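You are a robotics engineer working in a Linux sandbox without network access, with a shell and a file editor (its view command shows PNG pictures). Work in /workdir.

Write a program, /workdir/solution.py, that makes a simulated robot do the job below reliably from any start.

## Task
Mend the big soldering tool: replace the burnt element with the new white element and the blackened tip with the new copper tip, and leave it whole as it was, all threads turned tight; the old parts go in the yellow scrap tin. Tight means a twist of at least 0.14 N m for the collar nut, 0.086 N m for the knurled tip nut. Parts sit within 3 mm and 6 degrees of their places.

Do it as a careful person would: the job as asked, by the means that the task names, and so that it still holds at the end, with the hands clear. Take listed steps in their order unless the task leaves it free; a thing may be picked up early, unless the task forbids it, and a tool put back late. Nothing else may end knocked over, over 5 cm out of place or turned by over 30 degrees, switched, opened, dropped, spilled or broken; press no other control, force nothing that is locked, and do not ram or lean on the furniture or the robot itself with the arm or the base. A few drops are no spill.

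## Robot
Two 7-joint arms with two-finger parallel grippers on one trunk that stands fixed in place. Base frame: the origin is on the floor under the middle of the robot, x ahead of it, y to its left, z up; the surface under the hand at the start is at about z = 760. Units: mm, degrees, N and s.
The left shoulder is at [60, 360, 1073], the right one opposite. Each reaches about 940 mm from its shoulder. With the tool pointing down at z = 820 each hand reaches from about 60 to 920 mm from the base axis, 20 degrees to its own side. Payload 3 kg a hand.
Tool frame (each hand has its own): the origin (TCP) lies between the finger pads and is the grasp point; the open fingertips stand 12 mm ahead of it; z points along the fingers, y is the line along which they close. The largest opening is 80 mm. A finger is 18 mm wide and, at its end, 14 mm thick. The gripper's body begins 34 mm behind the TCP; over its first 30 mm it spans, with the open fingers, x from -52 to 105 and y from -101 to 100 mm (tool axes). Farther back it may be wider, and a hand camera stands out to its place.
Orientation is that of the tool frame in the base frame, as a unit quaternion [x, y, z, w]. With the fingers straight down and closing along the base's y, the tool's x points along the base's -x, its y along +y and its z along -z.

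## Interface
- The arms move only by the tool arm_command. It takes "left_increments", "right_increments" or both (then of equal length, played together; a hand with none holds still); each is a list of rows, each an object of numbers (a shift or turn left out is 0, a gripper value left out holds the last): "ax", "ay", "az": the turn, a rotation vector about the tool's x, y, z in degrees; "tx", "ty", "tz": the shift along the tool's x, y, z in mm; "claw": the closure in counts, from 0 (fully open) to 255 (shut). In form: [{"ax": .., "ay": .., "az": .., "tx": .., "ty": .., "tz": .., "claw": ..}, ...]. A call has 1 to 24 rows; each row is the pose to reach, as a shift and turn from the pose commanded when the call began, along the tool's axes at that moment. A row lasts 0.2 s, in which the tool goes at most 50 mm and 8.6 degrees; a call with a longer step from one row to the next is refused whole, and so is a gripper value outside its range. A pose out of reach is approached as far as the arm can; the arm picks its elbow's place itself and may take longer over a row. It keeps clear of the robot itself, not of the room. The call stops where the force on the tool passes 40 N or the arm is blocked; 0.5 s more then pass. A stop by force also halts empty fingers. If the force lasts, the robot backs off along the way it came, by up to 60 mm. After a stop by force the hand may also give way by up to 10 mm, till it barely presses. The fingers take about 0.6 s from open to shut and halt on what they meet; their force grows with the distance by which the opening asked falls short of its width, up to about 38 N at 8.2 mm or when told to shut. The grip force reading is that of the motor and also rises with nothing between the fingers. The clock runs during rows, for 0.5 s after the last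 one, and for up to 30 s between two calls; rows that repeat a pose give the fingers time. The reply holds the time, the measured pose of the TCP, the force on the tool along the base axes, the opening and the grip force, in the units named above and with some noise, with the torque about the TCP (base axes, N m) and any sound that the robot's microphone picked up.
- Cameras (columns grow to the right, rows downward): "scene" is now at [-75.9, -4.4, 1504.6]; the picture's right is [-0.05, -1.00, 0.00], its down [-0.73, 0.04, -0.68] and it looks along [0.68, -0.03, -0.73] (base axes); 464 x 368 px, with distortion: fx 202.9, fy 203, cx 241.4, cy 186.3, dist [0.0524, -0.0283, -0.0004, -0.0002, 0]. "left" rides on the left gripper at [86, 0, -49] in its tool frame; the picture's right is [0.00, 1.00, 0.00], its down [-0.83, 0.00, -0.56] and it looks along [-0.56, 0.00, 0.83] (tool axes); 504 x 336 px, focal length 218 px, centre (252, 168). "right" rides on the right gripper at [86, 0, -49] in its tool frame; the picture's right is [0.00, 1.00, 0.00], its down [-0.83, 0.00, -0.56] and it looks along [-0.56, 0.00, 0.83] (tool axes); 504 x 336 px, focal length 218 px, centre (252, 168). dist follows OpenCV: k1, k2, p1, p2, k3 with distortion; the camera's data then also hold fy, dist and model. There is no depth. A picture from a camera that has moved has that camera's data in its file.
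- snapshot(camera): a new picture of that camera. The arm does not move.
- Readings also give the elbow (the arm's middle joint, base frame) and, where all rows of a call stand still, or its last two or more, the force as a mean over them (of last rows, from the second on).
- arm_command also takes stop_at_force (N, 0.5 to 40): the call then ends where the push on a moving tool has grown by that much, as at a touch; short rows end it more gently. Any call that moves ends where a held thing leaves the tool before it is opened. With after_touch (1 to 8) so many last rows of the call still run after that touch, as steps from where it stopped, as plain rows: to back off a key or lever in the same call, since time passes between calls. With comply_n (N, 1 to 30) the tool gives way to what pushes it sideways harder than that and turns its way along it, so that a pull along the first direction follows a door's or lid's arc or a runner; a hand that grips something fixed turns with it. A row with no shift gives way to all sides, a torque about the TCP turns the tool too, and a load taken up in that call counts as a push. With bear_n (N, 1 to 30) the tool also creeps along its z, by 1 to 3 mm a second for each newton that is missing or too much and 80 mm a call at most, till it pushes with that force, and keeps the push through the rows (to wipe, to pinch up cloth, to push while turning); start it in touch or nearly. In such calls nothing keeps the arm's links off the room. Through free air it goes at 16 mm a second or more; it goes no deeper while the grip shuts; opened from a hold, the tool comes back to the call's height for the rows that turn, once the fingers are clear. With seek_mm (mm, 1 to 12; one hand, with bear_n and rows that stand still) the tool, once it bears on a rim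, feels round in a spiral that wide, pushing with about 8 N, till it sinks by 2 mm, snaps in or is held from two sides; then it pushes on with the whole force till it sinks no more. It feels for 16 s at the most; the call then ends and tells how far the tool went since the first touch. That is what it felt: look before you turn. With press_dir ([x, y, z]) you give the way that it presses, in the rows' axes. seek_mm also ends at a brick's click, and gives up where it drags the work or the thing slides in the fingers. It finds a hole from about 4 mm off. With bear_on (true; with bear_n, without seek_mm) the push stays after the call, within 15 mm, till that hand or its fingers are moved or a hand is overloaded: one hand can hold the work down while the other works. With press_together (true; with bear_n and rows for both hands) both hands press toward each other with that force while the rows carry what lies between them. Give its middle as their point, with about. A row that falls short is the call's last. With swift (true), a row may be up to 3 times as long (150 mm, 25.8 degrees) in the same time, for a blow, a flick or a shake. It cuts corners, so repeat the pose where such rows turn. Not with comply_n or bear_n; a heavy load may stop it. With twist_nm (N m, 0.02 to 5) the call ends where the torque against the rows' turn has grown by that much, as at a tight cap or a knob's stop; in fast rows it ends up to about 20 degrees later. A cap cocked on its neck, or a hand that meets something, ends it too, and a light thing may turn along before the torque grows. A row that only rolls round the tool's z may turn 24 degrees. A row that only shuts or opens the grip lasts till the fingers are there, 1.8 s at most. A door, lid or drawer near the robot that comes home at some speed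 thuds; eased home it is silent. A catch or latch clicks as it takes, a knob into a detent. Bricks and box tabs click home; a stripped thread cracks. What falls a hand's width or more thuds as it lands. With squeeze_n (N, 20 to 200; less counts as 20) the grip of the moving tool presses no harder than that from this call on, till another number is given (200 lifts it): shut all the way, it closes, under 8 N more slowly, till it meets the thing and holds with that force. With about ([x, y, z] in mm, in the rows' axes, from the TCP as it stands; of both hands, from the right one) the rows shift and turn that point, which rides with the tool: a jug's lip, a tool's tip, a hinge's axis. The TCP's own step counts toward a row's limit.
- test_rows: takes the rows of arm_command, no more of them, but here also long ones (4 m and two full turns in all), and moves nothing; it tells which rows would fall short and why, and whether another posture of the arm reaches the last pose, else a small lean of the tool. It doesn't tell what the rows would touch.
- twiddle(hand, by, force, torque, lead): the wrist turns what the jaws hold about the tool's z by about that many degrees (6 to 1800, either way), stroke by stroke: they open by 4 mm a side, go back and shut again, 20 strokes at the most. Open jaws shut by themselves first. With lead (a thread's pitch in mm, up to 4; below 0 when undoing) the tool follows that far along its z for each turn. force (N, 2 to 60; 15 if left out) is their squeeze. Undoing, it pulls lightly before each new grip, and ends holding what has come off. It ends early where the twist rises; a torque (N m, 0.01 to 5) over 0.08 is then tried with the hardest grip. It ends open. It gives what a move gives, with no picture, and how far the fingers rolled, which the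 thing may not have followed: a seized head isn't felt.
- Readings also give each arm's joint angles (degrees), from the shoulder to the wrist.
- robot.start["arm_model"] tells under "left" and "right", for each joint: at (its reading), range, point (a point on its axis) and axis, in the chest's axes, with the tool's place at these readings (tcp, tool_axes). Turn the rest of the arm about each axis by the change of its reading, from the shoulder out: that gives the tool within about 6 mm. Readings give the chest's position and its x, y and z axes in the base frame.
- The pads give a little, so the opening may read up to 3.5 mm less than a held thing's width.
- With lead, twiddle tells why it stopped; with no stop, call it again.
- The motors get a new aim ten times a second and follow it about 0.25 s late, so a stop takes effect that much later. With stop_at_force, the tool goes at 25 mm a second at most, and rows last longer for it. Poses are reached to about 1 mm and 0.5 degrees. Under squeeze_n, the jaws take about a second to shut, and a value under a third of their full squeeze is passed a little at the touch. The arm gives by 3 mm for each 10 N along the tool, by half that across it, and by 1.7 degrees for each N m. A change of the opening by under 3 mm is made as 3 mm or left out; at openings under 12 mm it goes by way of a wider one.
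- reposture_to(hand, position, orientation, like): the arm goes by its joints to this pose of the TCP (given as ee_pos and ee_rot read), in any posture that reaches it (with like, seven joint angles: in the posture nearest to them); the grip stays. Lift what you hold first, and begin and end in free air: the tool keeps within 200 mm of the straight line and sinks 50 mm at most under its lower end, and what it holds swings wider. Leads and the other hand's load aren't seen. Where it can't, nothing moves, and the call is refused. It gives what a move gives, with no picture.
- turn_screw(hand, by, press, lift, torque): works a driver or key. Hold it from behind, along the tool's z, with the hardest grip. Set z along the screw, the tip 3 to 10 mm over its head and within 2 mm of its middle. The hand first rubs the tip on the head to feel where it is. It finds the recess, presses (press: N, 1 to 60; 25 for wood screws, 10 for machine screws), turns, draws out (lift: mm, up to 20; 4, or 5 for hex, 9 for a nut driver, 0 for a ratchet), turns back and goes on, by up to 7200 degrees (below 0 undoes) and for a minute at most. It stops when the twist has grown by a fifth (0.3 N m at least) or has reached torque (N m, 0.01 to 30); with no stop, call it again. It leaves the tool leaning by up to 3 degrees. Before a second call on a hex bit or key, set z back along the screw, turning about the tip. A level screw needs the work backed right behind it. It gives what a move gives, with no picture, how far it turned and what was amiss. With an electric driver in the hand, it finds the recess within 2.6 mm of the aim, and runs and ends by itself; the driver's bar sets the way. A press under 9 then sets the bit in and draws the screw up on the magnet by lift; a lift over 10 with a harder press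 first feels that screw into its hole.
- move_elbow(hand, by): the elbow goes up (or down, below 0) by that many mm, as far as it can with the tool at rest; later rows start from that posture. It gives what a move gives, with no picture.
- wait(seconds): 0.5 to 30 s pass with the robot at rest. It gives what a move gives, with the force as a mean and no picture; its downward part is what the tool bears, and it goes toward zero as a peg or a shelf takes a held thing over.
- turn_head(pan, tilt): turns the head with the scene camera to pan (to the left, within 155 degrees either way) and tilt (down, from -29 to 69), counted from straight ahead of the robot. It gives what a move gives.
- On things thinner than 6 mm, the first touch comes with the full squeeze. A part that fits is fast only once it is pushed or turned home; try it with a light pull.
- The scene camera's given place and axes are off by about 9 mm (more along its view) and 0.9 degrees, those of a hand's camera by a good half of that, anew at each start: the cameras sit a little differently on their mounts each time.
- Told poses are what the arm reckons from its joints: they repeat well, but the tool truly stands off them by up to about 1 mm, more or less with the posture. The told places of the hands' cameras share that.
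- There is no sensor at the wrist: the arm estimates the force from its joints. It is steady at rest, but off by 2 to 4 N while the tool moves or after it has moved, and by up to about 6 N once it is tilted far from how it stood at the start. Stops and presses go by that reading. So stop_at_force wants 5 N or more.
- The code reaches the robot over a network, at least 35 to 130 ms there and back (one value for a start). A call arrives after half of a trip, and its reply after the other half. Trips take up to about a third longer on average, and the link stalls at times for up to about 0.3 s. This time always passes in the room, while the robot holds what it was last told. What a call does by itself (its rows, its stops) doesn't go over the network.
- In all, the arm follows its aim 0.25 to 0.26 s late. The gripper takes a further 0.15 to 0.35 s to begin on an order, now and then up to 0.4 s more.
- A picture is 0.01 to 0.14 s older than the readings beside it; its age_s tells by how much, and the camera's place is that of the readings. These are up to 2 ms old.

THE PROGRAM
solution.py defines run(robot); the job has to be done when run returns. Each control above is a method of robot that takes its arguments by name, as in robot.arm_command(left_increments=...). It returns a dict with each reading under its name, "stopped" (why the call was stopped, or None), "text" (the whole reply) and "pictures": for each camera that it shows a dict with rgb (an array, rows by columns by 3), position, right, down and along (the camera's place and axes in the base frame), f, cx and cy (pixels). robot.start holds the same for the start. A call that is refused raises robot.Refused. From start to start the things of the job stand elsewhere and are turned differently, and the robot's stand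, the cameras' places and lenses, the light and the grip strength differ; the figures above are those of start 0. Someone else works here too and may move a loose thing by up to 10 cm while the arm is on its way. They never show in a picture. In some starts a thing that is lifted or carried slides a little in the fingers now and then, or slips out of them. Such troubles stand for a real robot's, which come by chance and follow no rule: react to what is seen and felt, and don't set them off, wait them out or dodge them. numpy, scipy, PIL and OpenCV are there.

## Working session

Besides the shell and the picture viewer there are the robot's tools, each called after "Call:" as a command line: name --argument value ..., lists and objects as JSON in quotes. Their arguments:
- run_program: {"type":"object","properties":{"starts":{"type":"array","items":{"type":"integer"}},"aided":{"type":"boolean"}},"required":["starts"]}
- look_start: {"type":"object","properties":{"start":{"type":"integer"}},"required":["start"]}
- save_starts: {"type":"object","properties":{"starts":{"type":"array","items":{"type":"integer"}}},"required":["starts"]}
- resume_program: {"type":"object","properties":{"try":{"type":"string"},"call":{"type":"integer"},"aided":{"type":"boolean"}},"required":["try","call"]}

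Start 0 reads:
t: 0.0
left_ee_pos: [664.9, 173.9, 1144.7]
left_ee_rot: [0.0, 1.0, 0.001, 0.0]
left_ft_force: [0.0, 0.2, 0.0]
left_moment: [-0.02, -0.01, 0.01]
left_gripper_width: 80.0
left_finger_force: 0.0
left_joint angles: [12.3, 13.2, 5.5, 90.4, -1.4, 76.5, 18.0]
left_elbow: [207.0, 319.9, 1361.8]
right_ee_pos: [538.0, -431.3, 1171.7]
right_ee_rot: [0.0, 1.0, 0.0, 0.0]
right_ft_force: [-0.1, 0.0, -0.1]
right_moment: [0.0, -0.01, 0.0]
right_gripper_width: 80.0
right_finger_force: 0.1
right_joint angles: [-7.3, -14.1, -1.1, 119.3, -0.3, 74.9, -8.3]
right_elbow: [63.0, -362.0, 1399.7]
chest position: [-0.0, -0.0, 1073.1]
chest axes: [[1.0, 0.0, 0.0], [0.0, 1.0, 0.0], [0.0, 0.0, 1.0]]
head pan, tilt: [-2.9, 47.2]
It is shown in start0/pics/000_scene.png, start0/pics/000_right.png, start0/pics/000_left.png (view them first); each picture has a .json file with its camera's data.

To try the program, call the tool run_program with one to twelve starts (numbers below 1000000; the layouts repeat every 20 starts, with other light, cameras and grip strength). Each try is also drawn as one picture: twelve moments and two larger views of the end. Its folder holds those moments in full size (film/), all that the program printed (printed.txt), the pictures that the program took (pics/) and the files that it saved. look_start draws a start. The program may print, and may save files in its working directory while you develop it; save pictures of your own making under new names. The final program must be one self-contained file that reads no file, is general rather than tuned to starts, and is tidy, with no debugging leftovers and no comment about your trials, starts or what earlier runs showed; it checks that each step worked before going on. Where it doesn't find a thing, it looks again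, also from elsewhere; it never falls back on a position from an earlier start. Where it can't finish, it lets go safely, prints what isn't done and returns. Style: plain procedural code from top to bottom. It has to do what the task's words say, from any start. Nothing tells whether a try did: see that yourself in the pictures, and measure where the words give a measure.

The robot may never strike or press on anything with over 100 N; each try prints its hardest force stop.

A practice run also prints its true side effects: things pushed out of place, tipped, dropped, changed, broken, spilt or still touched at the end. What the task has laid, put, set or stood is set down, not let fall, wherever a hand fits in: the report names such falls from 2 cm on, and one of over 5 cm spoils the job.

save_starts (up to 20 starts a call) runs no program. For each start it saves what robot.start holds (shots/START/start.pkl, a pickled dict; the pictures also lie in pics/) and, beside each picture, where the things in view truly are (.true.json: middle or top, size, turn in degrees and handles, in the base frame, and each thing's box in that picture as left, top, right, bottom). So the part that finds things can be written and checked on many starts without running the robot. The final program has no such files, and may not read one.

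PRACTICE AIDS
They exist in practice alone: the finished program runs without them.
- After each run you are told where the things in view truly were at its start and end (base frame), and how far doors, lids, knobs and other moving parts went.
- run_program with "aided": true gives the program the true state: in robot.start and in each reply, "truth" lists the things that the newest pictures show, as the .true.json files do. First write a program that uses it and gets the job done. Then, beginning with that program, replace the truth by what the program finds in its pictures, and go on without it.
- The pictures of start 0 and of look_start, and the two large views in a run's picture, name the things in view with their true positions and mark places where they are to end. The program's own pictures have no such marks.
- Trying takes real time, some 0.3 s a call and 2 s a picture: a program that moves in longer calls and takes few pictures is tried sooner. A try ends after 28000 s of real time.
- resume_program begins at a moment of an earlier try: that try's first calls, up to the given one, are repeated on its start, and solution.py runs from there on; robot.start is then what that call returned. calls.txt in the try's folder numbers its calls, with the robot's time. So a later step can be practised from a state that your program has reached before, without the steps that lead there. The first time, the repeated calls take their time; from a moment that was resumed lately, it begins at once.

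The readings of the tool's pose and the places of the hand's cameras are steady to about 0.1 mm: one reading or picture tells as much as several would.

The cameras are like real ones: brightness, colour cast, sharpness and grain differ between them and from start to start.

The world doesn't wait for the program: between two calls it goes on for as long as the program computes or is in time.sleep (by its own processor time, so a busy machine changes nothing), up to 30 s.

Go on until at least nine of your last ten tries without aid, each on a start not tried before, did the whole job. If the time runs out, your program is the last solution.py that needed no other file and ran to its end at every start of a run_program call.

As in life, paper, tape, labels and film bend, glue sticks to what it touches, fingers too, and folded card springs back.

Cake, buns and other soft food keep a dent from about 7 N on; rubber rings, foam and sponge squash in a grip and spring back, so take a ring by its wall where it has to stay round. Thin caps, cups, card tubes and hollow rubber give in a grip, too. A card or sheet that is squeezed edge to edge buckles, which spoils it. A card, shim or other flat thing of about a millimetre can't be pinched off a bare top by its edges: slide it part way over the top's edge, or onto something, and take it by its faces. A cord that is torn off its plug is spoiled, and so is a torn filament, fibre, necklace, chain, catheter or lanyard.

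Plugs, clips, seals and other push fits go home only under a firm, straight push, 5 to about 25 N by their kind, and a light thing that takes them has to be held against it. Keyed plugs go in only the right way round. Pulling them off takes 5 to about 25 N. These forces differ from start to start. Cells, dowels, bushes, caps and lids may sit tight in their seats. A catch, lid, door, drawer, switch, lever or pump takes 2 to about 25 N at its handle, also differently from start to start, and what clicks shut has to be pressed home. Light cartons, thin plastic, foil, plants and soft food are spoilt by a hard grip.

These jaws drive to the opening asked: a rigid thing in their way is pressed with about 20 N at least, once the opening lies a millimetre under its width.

```bash
cd /workdir; ls -laR . | head -50; cat start0/pics/*.json; nproc; free -g; python3 -V
```

```text
.:
total 16
drwxr-xr-x  4 agent agent 4096 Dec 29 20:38 .
drwxr-xr-x 22 root  root  4096 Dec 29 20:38 ..
drwxr-xr-x  2 agent agent 4096 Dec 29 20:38 pics
drwxr-xr-x  3 agent agent 4096 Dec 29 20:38 start0

./pics:
total 8
drwxr-xr-x 2 agent agent 4096 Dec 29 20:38 .
drwxr-xr-x 4 agent agent 4096 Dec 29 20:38 ..

./start0:
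total 12
drwxr-xr-x 3 agent agent 4096 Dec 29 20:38 .
drwxr-xr-x 4 agent agent 4096 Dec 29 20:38 ..
drwxr-xr-x 2 agent agent 4096 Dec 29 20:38 pics

./start0/pics:
total 804
drwxr-xr-x 2 agent agent   4096 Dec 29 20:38 .
drwxr-xr-x 3 agent agent   4096 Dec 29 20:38 ..
-rw-r--r-- 1 agent agent    193 Jan  1  1970 000_left.json
-rw-r--r-- 1 agent agent 255967 Jan  1  1970 000_left.png
-rw-r--r-- 1 agent agent    196 Jan  1  1970 000_right.json
-rw-r--r-- 1 agent agent 288316 Jan  1  1970 000_right.png
-rw-r--r-- 1 agent agent    276 Jan  1  1970 000_scene.json
-rw-r--r-- 1 agent agent 252188 Jan  1  1970 000_scene.png
{"position": [578.4, 173.9, 1194.0], "right": [0.0003, 1.0, 0.0007], "down": [0.8274, -0.0006, 0.5616], "along": [0.5616, 0.0004, -0.8274], "f": 218.2, "cx": 252.0, "cy": 168.0, "age_s": 0.029}{"position": [451.7, -430.2, 1220.8], "right": [0.0009, 1.0, -0.0008], "down": [0.8276, -0.0002, 0.5613], "along": [0.5613, -0.0012, -0.8276], "f": 218.2, "cx": 252.0, "cy": 168.0, "age_s": 0.031}{"position": [-75.9, -4.4, 1504.6], "right": [-0.0506, -0.9987, 0.0], "down": [-0.7326, 0.0371, -0.6796], "along": [0.6787, -0.0344, -0.7336], "f": 202.9, "cx": 241.4, "cy": 186.3, "fy": 203.0, "dist": [0.0524, -0.0283, -0.0004, -0.0002, 0], "model": "radial", "age_s": 0.046}2
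               total        used        free      shared  buff/cache   available
Mem:               3           0           3           0           0           3
Swap:              0           0           0
Python 3.13.15
```

View /workdir/start0/pics/000_scene.png

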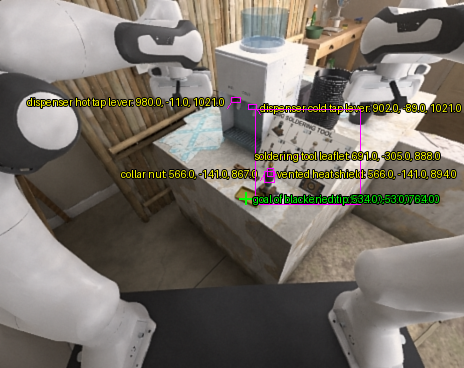

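View /workdir/start0/pics/000_right.png

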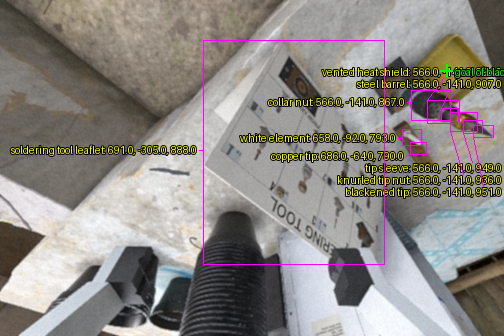

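View /workdir/start0/pics/000_left.png

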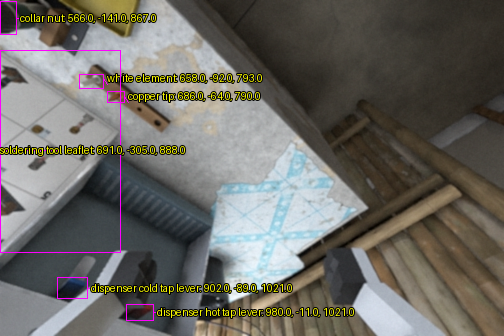

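Call:
save_starts --starts '[0,1,2,3,4,5,6,7,8,9,10,11,12,13,14,15,16,17,18,19]'

```text
shots/0: start.pkl, pics/000_scene.true.json, pics/000_right.true.json, pics/000_left.true.json
shots/1: start.pkl, pics/000_scene.true.json, pics/000_right.true.json, pics/000_left.true.json
shots/2: start.pkl, pics/000_scene.true.json, pics/000_right.true.json, pics/000_left.true.json
shots/3: start.pkl, pics/000_scene.true.json, pics/000_right.true.json, pics/000_left.true.json
shots/4: start.pkl, pics/000_scene.true.json, pics/000_right.true.json, pics/000_left.true.json
shots/5: start.pkl, pics/000_scene.true.json, pics/000_right.true.json, pics/000_left.true.json
shots/6: start.pkl, pics/000_scene.true.json, pics/000_right.true.json, pics/000_left.true.json
shots/7: start.pkl, pics/000_scene.true.json, pics/000_right.true.json, pics/000_left.true.json
shots/8: start.pkl, pics/000_scene.true.json, pics/000_right.true.json, pics/000_left.true.json
shots/9: start.pkl, pics/000_scene.true.json, pics/000_right.true.json, pics/000_left.true.json
shots/10: start.pkl, pics/000_scene.true.json, pics/000_right.true.json, pics/000_left.true.json
shots/11: start.pkl, pics/000_scene.true.json, pics/000_right.true.json, pics/000_left.true.json
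shots/12: start.pkl, pics/000_scene.true.json, pics/000_right.true.json, pics/000_left.true.json
shots/13: start.pkl, pics/000_scene.true.json, pics/000_right.true.json, pics/000_left.true.json
shots/14: start.pkl, pics/000_scene.true.json, pics/000_right.true.json, pics/000_left.true.json
shots/15: start.pkl, pics/000_scene.true.json, pics/000_right.true.json, pics/000_left.true.json
shots/16: start.pkl, pics/000_scene.true.json, pics/000_right.true.json, pics/000_left.true.json
shots/17: start.pkl, pics/000_scene.true.json, pics/000_right.true.json, pics/000_left.true.json
shots/18: start.pkl, pics/000_scene.true.json, pics/000_right.true.json, pics/000_left.true.json
shots/19: start.pkl, pics/000_scene.true.json, pics/000_right.true.json, pics/000_left.true.json
```

Call:
look_start --start 1

```text
t: 0.0
left_ee_pos: [509.0, 213.9, 1222.3]
left_ee_rot: [0.0, 1.0, 0.0, 0.0]
left_ft_force: [0.0, 0.1, 0.0]
left_moment: [0.0, 0.01, 0.0]
left_gripper_width: 79.9
left_finger_force: 0.1
left_joint angles: [7.6, -16.1, 9.0, 113.7, 2.5, 82.3, 15.9]
left_elbow: [48.9, 349.0, 1399.3]
right_ee_pos: [507.3, -296.1, 1219.6]
right_ee_rot: [0.0, 1.0, 0.0, 0.0]
right_ft_force: [0.1, 0.0, 0.0]
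right_moment: [0.0, 0.01, 0.0]
right_gripper_width: 79.9
right_finger_force: 0.0
right_joint angles: [2.8, -19.6, 4.4, 117.5, 1.5, 82.0, 6.8]
right_elbow: [30.9, -355.2, 1397.9]
chest position: [-0.0, 0.3, 1072.8]
chest axes: [[1.0, 0.0, 0.0], [0.0, 1.0, 0.0], [0.0, 0.0, 1.0]]
head pan, tilt: [-5.0, 49.2]
pictures: runs/002_start1/pics/000_scene.png, runs/002_start1/pics/000_right.png, runs/002_start1/pics/000_left.png
```

```bash
cd /workdir; ls shots/0 shots/0/pics; for f in shots/0/pics/*.true.json; do echo $f; cat $f; echo; done; python3 -c "
import pickle
d=pickle.load(open('shots/0/start.pkl','rb'))
for k,v in d.items():
    if k!='pictures': print(k, v)
print({k:{a:(b if a!='rgb' else b.shape) for a,b in v.items()} for k,v in d['pictures'].items()})
"
```

```text
shots/0:
pics
start.pkl

shots/0/pics:
000_left.json
000_left.png
000_left.true.json
000_right.json
000_right.png
000_right.true.json
000_scene.json
000_scene.png
000_scene.true.json
shots/0/pics/000_left.true.json
{"time_s": 0.0, "things": [{"name": "steel barrel", "centre": [566.0, -141.0, 907.0], "size": [30.0, 28.0, 62.0], "yaw": -135.0, "tilt": 0, "foot_top_z": [876.0, 938.0]}, {"name": "vented heat shield", "centre": [566.0, -141.0, 894.0], "size": [30.0, 30.0, 32.0], "yaw": -135.0, "tilt": 0, "foot_top_z": [878.0, 910.0]}, {"name": "copper tip", "centre": [686.0, -64.0, 790.0], "size": [14.0, 14.0, 58.0], "yaw": 45.0, "tilt": 0, "foot_top_z": [761.0, 819.0], "box": [107, 91, 124, 102]}, {"name": "tip sleeve", "centre": [566.0, -141.0, 949.0], "size": [14.0, 14.0, 18.0], "yaw": -135.0, "tilt": 0, "foot_top_z": [940.0, 958.0]}, {"name": "white element", "centre": [658.0, -92.0, 793.0], "size": [14.0, 14.0, 66.0], "yaw": 45.0, "tilt": 0, "foot_top_z": [760.0, 826.0], "box": [79, 74, 103, 88]}, {"name":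 "collar nut", "centre": [566.0, -141.0, 867.0], "size": [40.0, 40.0, 32.0], "yaw": -135.0, "tilt": 0, "foot_top_z": [851.0, 883.0], "box": [0, 1, 16, 34]}, {"name": "knurled tip nut", "centre": [566.0, -141.0, 936.0], "size": [21.0, 20.0, 17.0], "yaw": -135.0, "tilt": 0, "foot_top_z": [928.0, 945.0]}, {"name": "blackened tip", "centre": [566.0, -141.0, 951.0], "size": [14.0, 14.0, 58.0], "yaw": -135.0, "tilt": 0, "foot_top_z": [922.0, 980.0]}, {"name": "scrap", "top": [534.0, -53.0, 764.0], "size": [114.0, 69.0], "yaw": 58.0}, {"name": "dispenser cold tap lever", "centre": [902.0, -89.0, 1021.0], "moves": "turns", "axis": [-0.71, -0.71, 0.0], "pivot": [919.0, -105.0, 1021.0], "now": -0.0, "shut_open": [0.0, 25.0], "box": [57, 277, 87, 298]}, {"name": "dispenser hot tap lever", "centre": [980.0, -11.0, 1021.0], "moves": "turns", "axis": [-0.71, -0.71, 0.0], "pivot": [996.0, -28.0, 1021.0], "now": -0.0, "shut_open": [0.0, 25.0], "box": [126, 304, 153, 320]}, {"name": "soldering tool leaflet", "centre": [691.0, -305.0, 888.0], "size": [400.0, 188.0, 257.0], "yaw": -135.0, "tilt": 0, "foot_top_z": [760.0, 1017.0], "box": [0, 50, 120, 252]}]}
shots/0/pics/000_right.true.json
{"time_s": 0.0, "things": [{"name": "steel barrel", "centre": [566.0, -141.0, 907.0], "size": [30.0, 28.0, 62.0], "yaw": -135.0, "tilt": 0, "foot_top_z": [876.0, 938.0], "box": [441, 108, 458, 121]}, {"name": "vented heat shield", "centre": [566.0, -141.0, 894.0], "size": [30.0, 30.0, 32.0], "yaw": -135.0, "tilt": 0, "foot_top_z": [878.0, 910.0], "box": [427, 100, 459, 123]}, {"name": "copper tip", "centre": [686.0, -64.0, 790.0], "size": [14.0, 14.0, 58.0], "yaw": 45.0, "tilt": 0, "foot_top_z": [761.0, 819.0], "box": [410, 142, 426, 154]}, {"name": "tip sleeve", "centre": [566.0, -141.0, 949.0], "size":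 [14.0, 14.0, 18.0], "yaw": -135.0, "tilt": 0, "foot_top_z": [940.0, 958.0], "box": [463, 120, 482, 133]}, {"name": "white element", "centre": [658.0, -92.0, 793.0], "size": [14.0, 14.0, 66.0], "yaw": 45.0, "tilt": 0, "foot_top_z": [760.0, 826.0], "box": [402, 129, 421, 145]}, {"name": "collar nut", "centre": [566.0, -141.0, 867.0], "size": [40.0, 40.0, 32.0], "yaw": -135.0, "tilt": 0, "foot_top_z": [851.0, 883.0], "box": [411, 90, 450, 120]}, {"name": "knurled tip nut", "centre": [566.0, -141.0, 936.0], "size": [21.0, 20.0, 17.0], "yaw": -135.0, "tilt": 0, "foot_top_z": [928.0, 945.0], "box": [450, 112, 477, 131]}, {"name": "blackened tip", "centre": [566.0, -141.0, 951.0], "size": [14.0, 14.0, 58.0], "yaw": -135.0, "tilt": 0, "foot_top_z": [922.0, 980.0], "box": [473, 125, 493, 137]}, {"name": "scrap", "top": [534.0, -53.0, 764.0], "size": [114.0, 69.0], "yaw": 58.0}, {"name": "dispenser cold tap lever", "centre": [902.0, -89.0, 1021.0], "moves": "turns", "axis": [-0.71, -0.71, 0.0], "pivot": [919.0, -105.0, 1021.0], "now": -0.0, "shut_open": [0.0, 25.0]}, {"name": "dispenser hot tap lever", "centre": [980.0, -11.0, 1021.0], "moves": "turns", "axis": [-0.71, -0.71, 0.0], "pivot": [996.0, -28.0, 1021.0], "now": -0.0, "shut_open": [0.0, 25.0]}, {"name": "soldering tool leaflet", "centre": [691.0, -305.0, 888.0], "size": [400.0, 188.0, 257.0], "yaw": -135.0, "tilt": 0, "foot_top_z": [760.0, 1017.0], "box": [203, 40, 384, 264]}]}
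shots/0/pics/000_scene.true.json
{"time_s": 0.0, "things": [{"name": "steel barrel", "centre": [566.0, -141.0, 907.0], "size": [30.0, 28.0, 62.0], "yaw": -135.0, "tilt": 0, "foot_top_z": [876.0, 938.0]}, {"name": "vented heat shield", "centre": [566.0, -141.0, 894.0], "size": [30.0, 30.0, 32.0], "yaw": -135.0, "tilt": 0, "foot_top_z": [878.0, 910.0], "box": [267, 168, 273, 176]}, {"name": "copper tip", "centre": [686.0, -64.0, 790.0], "size": [14.0, 14.0, 58.0], "yaw": 45.0, "tilt": 0, "foot_top_z": [761.0, 819.0]}, {"name": "tip sleeve", "centre": [566.0, -141.0, 949.0], "size": [14.0, 14.0, 18.0], "yaw": -135.0, "tilt": 0, "foot_top_z": [940.0, 958.0]}, {"name": "white element", "centre": [658.0, -92.0, 793.0], "size": [14.0, 14.0, 66.0], "yaw": 45.0, "tilt": 0, "foot_top_z": [760.0, 826.0]}, {"name": "collar nut", "centre": [566.0, -141.0, 867.0], "size": [40.0, 40.0, 32.0], "yaw": -135.0, "tilt": 0, "foot_top_z": [851.0, 883.0], "box": [264, 171, 274, 182]}, {"name": "knurled tip nut", "centre": [566.0, -141.0, 936.0], "size": [21.0, 20.0, 17.0], "yaw": -135.0, "tilt": 0, "foot_top_z": [928.0, 945.0]}, {"name": "blackened tip", "centre": [566.0, -141.0, 951.0], "size": [14.0, 14.0, 58.0], "yaw": -135.0, "tilt": 0, "foot_top_z": [922.0, 980.0]}, {"name": "scrap", "top": [534.0, -53.0, 764.0], "size": [114.0, 69.0], "yaw": 58.0}, {"name": "dispenser cold tap lever", "centre": [902.0, -89.0, 1021.0], "moves": "turns", "axis": [-0.71, -0.71, 0.0], "pivot": [919.0, -105.0, 1021.0], "now": -0.0, "shut_open": [0.0, 25.0], "box": [248, 104, 256, 109]}, {"name": "dispenser hot tap lever", "centre": [980.0, -11.0, 1021.0], "moves": "turns", "axis": [-0.71, -0.71, 0.0], "pivot": [996.0, -28.0, 1021.0], "now": -0.0, "shut_open": [0.0, 25.0], "box": [231, 97, 240, 102]}, {"name":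 "soldering tool leaflet", "centre": [691.0, -305.0, 888.0], "size": [400.0, 188.0, 257.0], "yaw": -135.0, "tilt": 0, "foot_top_z": [760.0, 1017.0], "box": [255, 109, 360, 204]}]}
stopped None
text t: 0.0
left_ee_pos: [664.9, 173.9, 1144.7]
left_ee_rot: [0.0, 1.0, 0.001, 0.0]
left_ft_force: [0.0, 0.2, 0.0]
left_moment: [-0.02, -0.01, 0.01]
left_gripper_width: 80.0
left_finger_force: 0.0
left_joint angles: [12.3, 13.2, 5.5, 90.4, -1.4, 76.5, 18.0]
left_elbow: [207.0, 319.9, 1361.8]
right_ee_pos: [538.0, -431.3, 1171.7]
right_ee_rot: [0.0, 1.0, 0.0, 0.0]
right_ft_force: [-0.1, 0.0, -0.1]
right_moment: [0.0, -0.01, 0.0]
right_gripper_width: 80.0
right_finger_force: 0.1
right_joint angles: [-7.3, -14.1, -1.1, 119.3, -0.3, 74.9, -8.3]
right_elbow: [63.0, -362.0, 1399.7]
chest position: [-0.0, -0.0, 1073.1]
chest axes: [[1.0, 0.0, 0.0], [0.0, 1.0, 0.0], [0.0, 0.0, 1.0]]
head pan, tilt: [-2.9, 47.2]
t 0.0
left_ee_pos [664.9, 173.9, 1144.7]
left_ee_rot [0.0, 1.0, 0.001, 0.0]
left_ft_force [0.0, 0.2, 0.0]
left_moment [-0.02, -0.01, 0.01]
left_gripper_width 80.0
left_finger_force 0.0
left_joint angles [12.3, 13.2, 5.5, 90.4, -1.4, 76.5, 18.0]
left_elbow [207.0, 319.9, 1361.8]
right_ee_pos [538.0, -431.3, 1171.7]
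right_ee_rot [0.0, 1.0, 0.0, 0.0]
right_ft_force [-0.1, 0.0, -0.1]
right_moment [0.0, -0.01, 0.0]
right_gripper_width 80.0
right_finger_force 0.1
right_joint angles [-7.3, -14.1, -1.1, 119.3, -0.3, 74.9, -8.3]
right_elbow [63.0, -362.0, 1399.7]
chest position [-0.0, -0.0, 1073.1]
chest axes [[1.0, 0.0, 0.0], [0.0, 1.0, 0.0], [0.0, 0.0, 1.0]]
head pan, tilt [-2.9, 47.2]
arm_model {'left': {'at': [12.34, 13.23, 5.45, 90.42, -1.37, 76.46, 18.0], 'range': [[-164.0, 164.0], [-99.0, 99.0], [-164.0, 164.0], [6.0, 174.0], [-164.0, 164.0], [-33.0, 179.0], [-209.0, 119.0]], 'point': [[60.0, 360.0, 0.0], [60.0, 360.0, 0.0], [130.7, 344.5, 307.6], [207.1, 319.8, 288.8], [581.2, 200.6, 278.8], [581.2, 200.6, 278.8], [664.9, 173.6, 171.7]], 'axis': [[0.0, 0.0, -1.0], [0.2136, 0.9769, 0.0], [-0.2236, 0.0489, -0.9735], [0.303, 0.9527, -0.0217], [-0.9247, 0.2995, 0.2349], [0.3085, 0.9512, 0.0016], [0.0003, -0.0017, 1.0]], 'slides': [False, False, False, False, False, False, False], 'tcp': [664.8, 173.8, 71.7], 'tool_axes': [[-1.0, -0.0005, 0.0003], [-0.0005, 1.0, 0.0017], [-0.0003, 0.0017, -1.0]]}, 'right': {'at': [-7.3, -14.07, -1.06, 119.25, -0.26, 74.85, -8.26], 'range': [[-164.0, 164.0], [-99.0, 99.0], [-164.0, 164.0], [6.0, 174.0], [-164.0, 164.0], [-33.0, 179.0], [-209.0, 119.0]], 'point': [[60.0, -360.0, 0.0], [60.0, -360.0, 0.0], [-16.2, -350.2, 306.5], [63.0, -361.9, 326.6], [451.1, -418.6, 305.6], [451.1, -418.6, 305.6], [538.1, -431.2, 198.5]], 'axis': [[0.0, 0.0, 1.0], [0.1271, 0.9919, 0.0], [-0.2411, 0.0309, 0.97], [0.1448, 0.9895, 0.0045], [0.9551, -0.1386, -0.262], [0.1436, 0.9896, 0.0001], [-0.0007, 0.0002, -1.0]], 'slides': [False, False, False, False, False, False, False], 'tcp': [538.0, -431.2, 98.5], 'tool_axes': [[-1.0, -0.0001, 0.0007], [-0.0001, 1.0, 0.0002], [-0.0007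, 0.0002, -1.0]]}}
{'scene': {'position': array([ -75.9,   -4.4, 1504.6]), 'right': array([-0.0506, -0.9987,  0.    ]), 'down': array([-0.7326,  0.0371, -0.6796]), 'along': array([ 0.6787, -0.0344, -0.7336]), 'f': 202.9, 'cx': 241.4, 'cy': 186.3, 'fy': 203.0, 'dist': array([ 0.0524, -0.0283, -0.0004, -0.0002,  0.    ]), 'model': 'radial', 'age_s': 0.046, 'rgb': (368, 464, 3)}, 'right': {'position': array([ 451.7, -430.2, 1220.8]), 'right': array([ 9.e-04,  1.e+00, -8.e-04]), 'down': array([ 8.276e-01, -2.000e-04,  5.613e-01]), 'along': array([ 0.5613, -0.0012, -0.8276]), 'f': 218.2, 'cx': 252.0, 'cy': 168.0, 'age_s': 0.031, 'rgb': (336, 504, 3)}, 'left': {'position': array([ 578.4,  173.9, 1194. ]), 'right': array([3.e-04, 1.e+00, 7.e-04]), 'down': array([ 8.274e-01, -6.000e-04,  5.616e-01]), 'along': array([ 5.616e-01,  4.000e-04, -8.274e-01]), 'f': 218.2, 'cx': 252.0, 'cy': 168.0, 'age_s': 0.029, 'rgb': (336, 504, 3)}}
```

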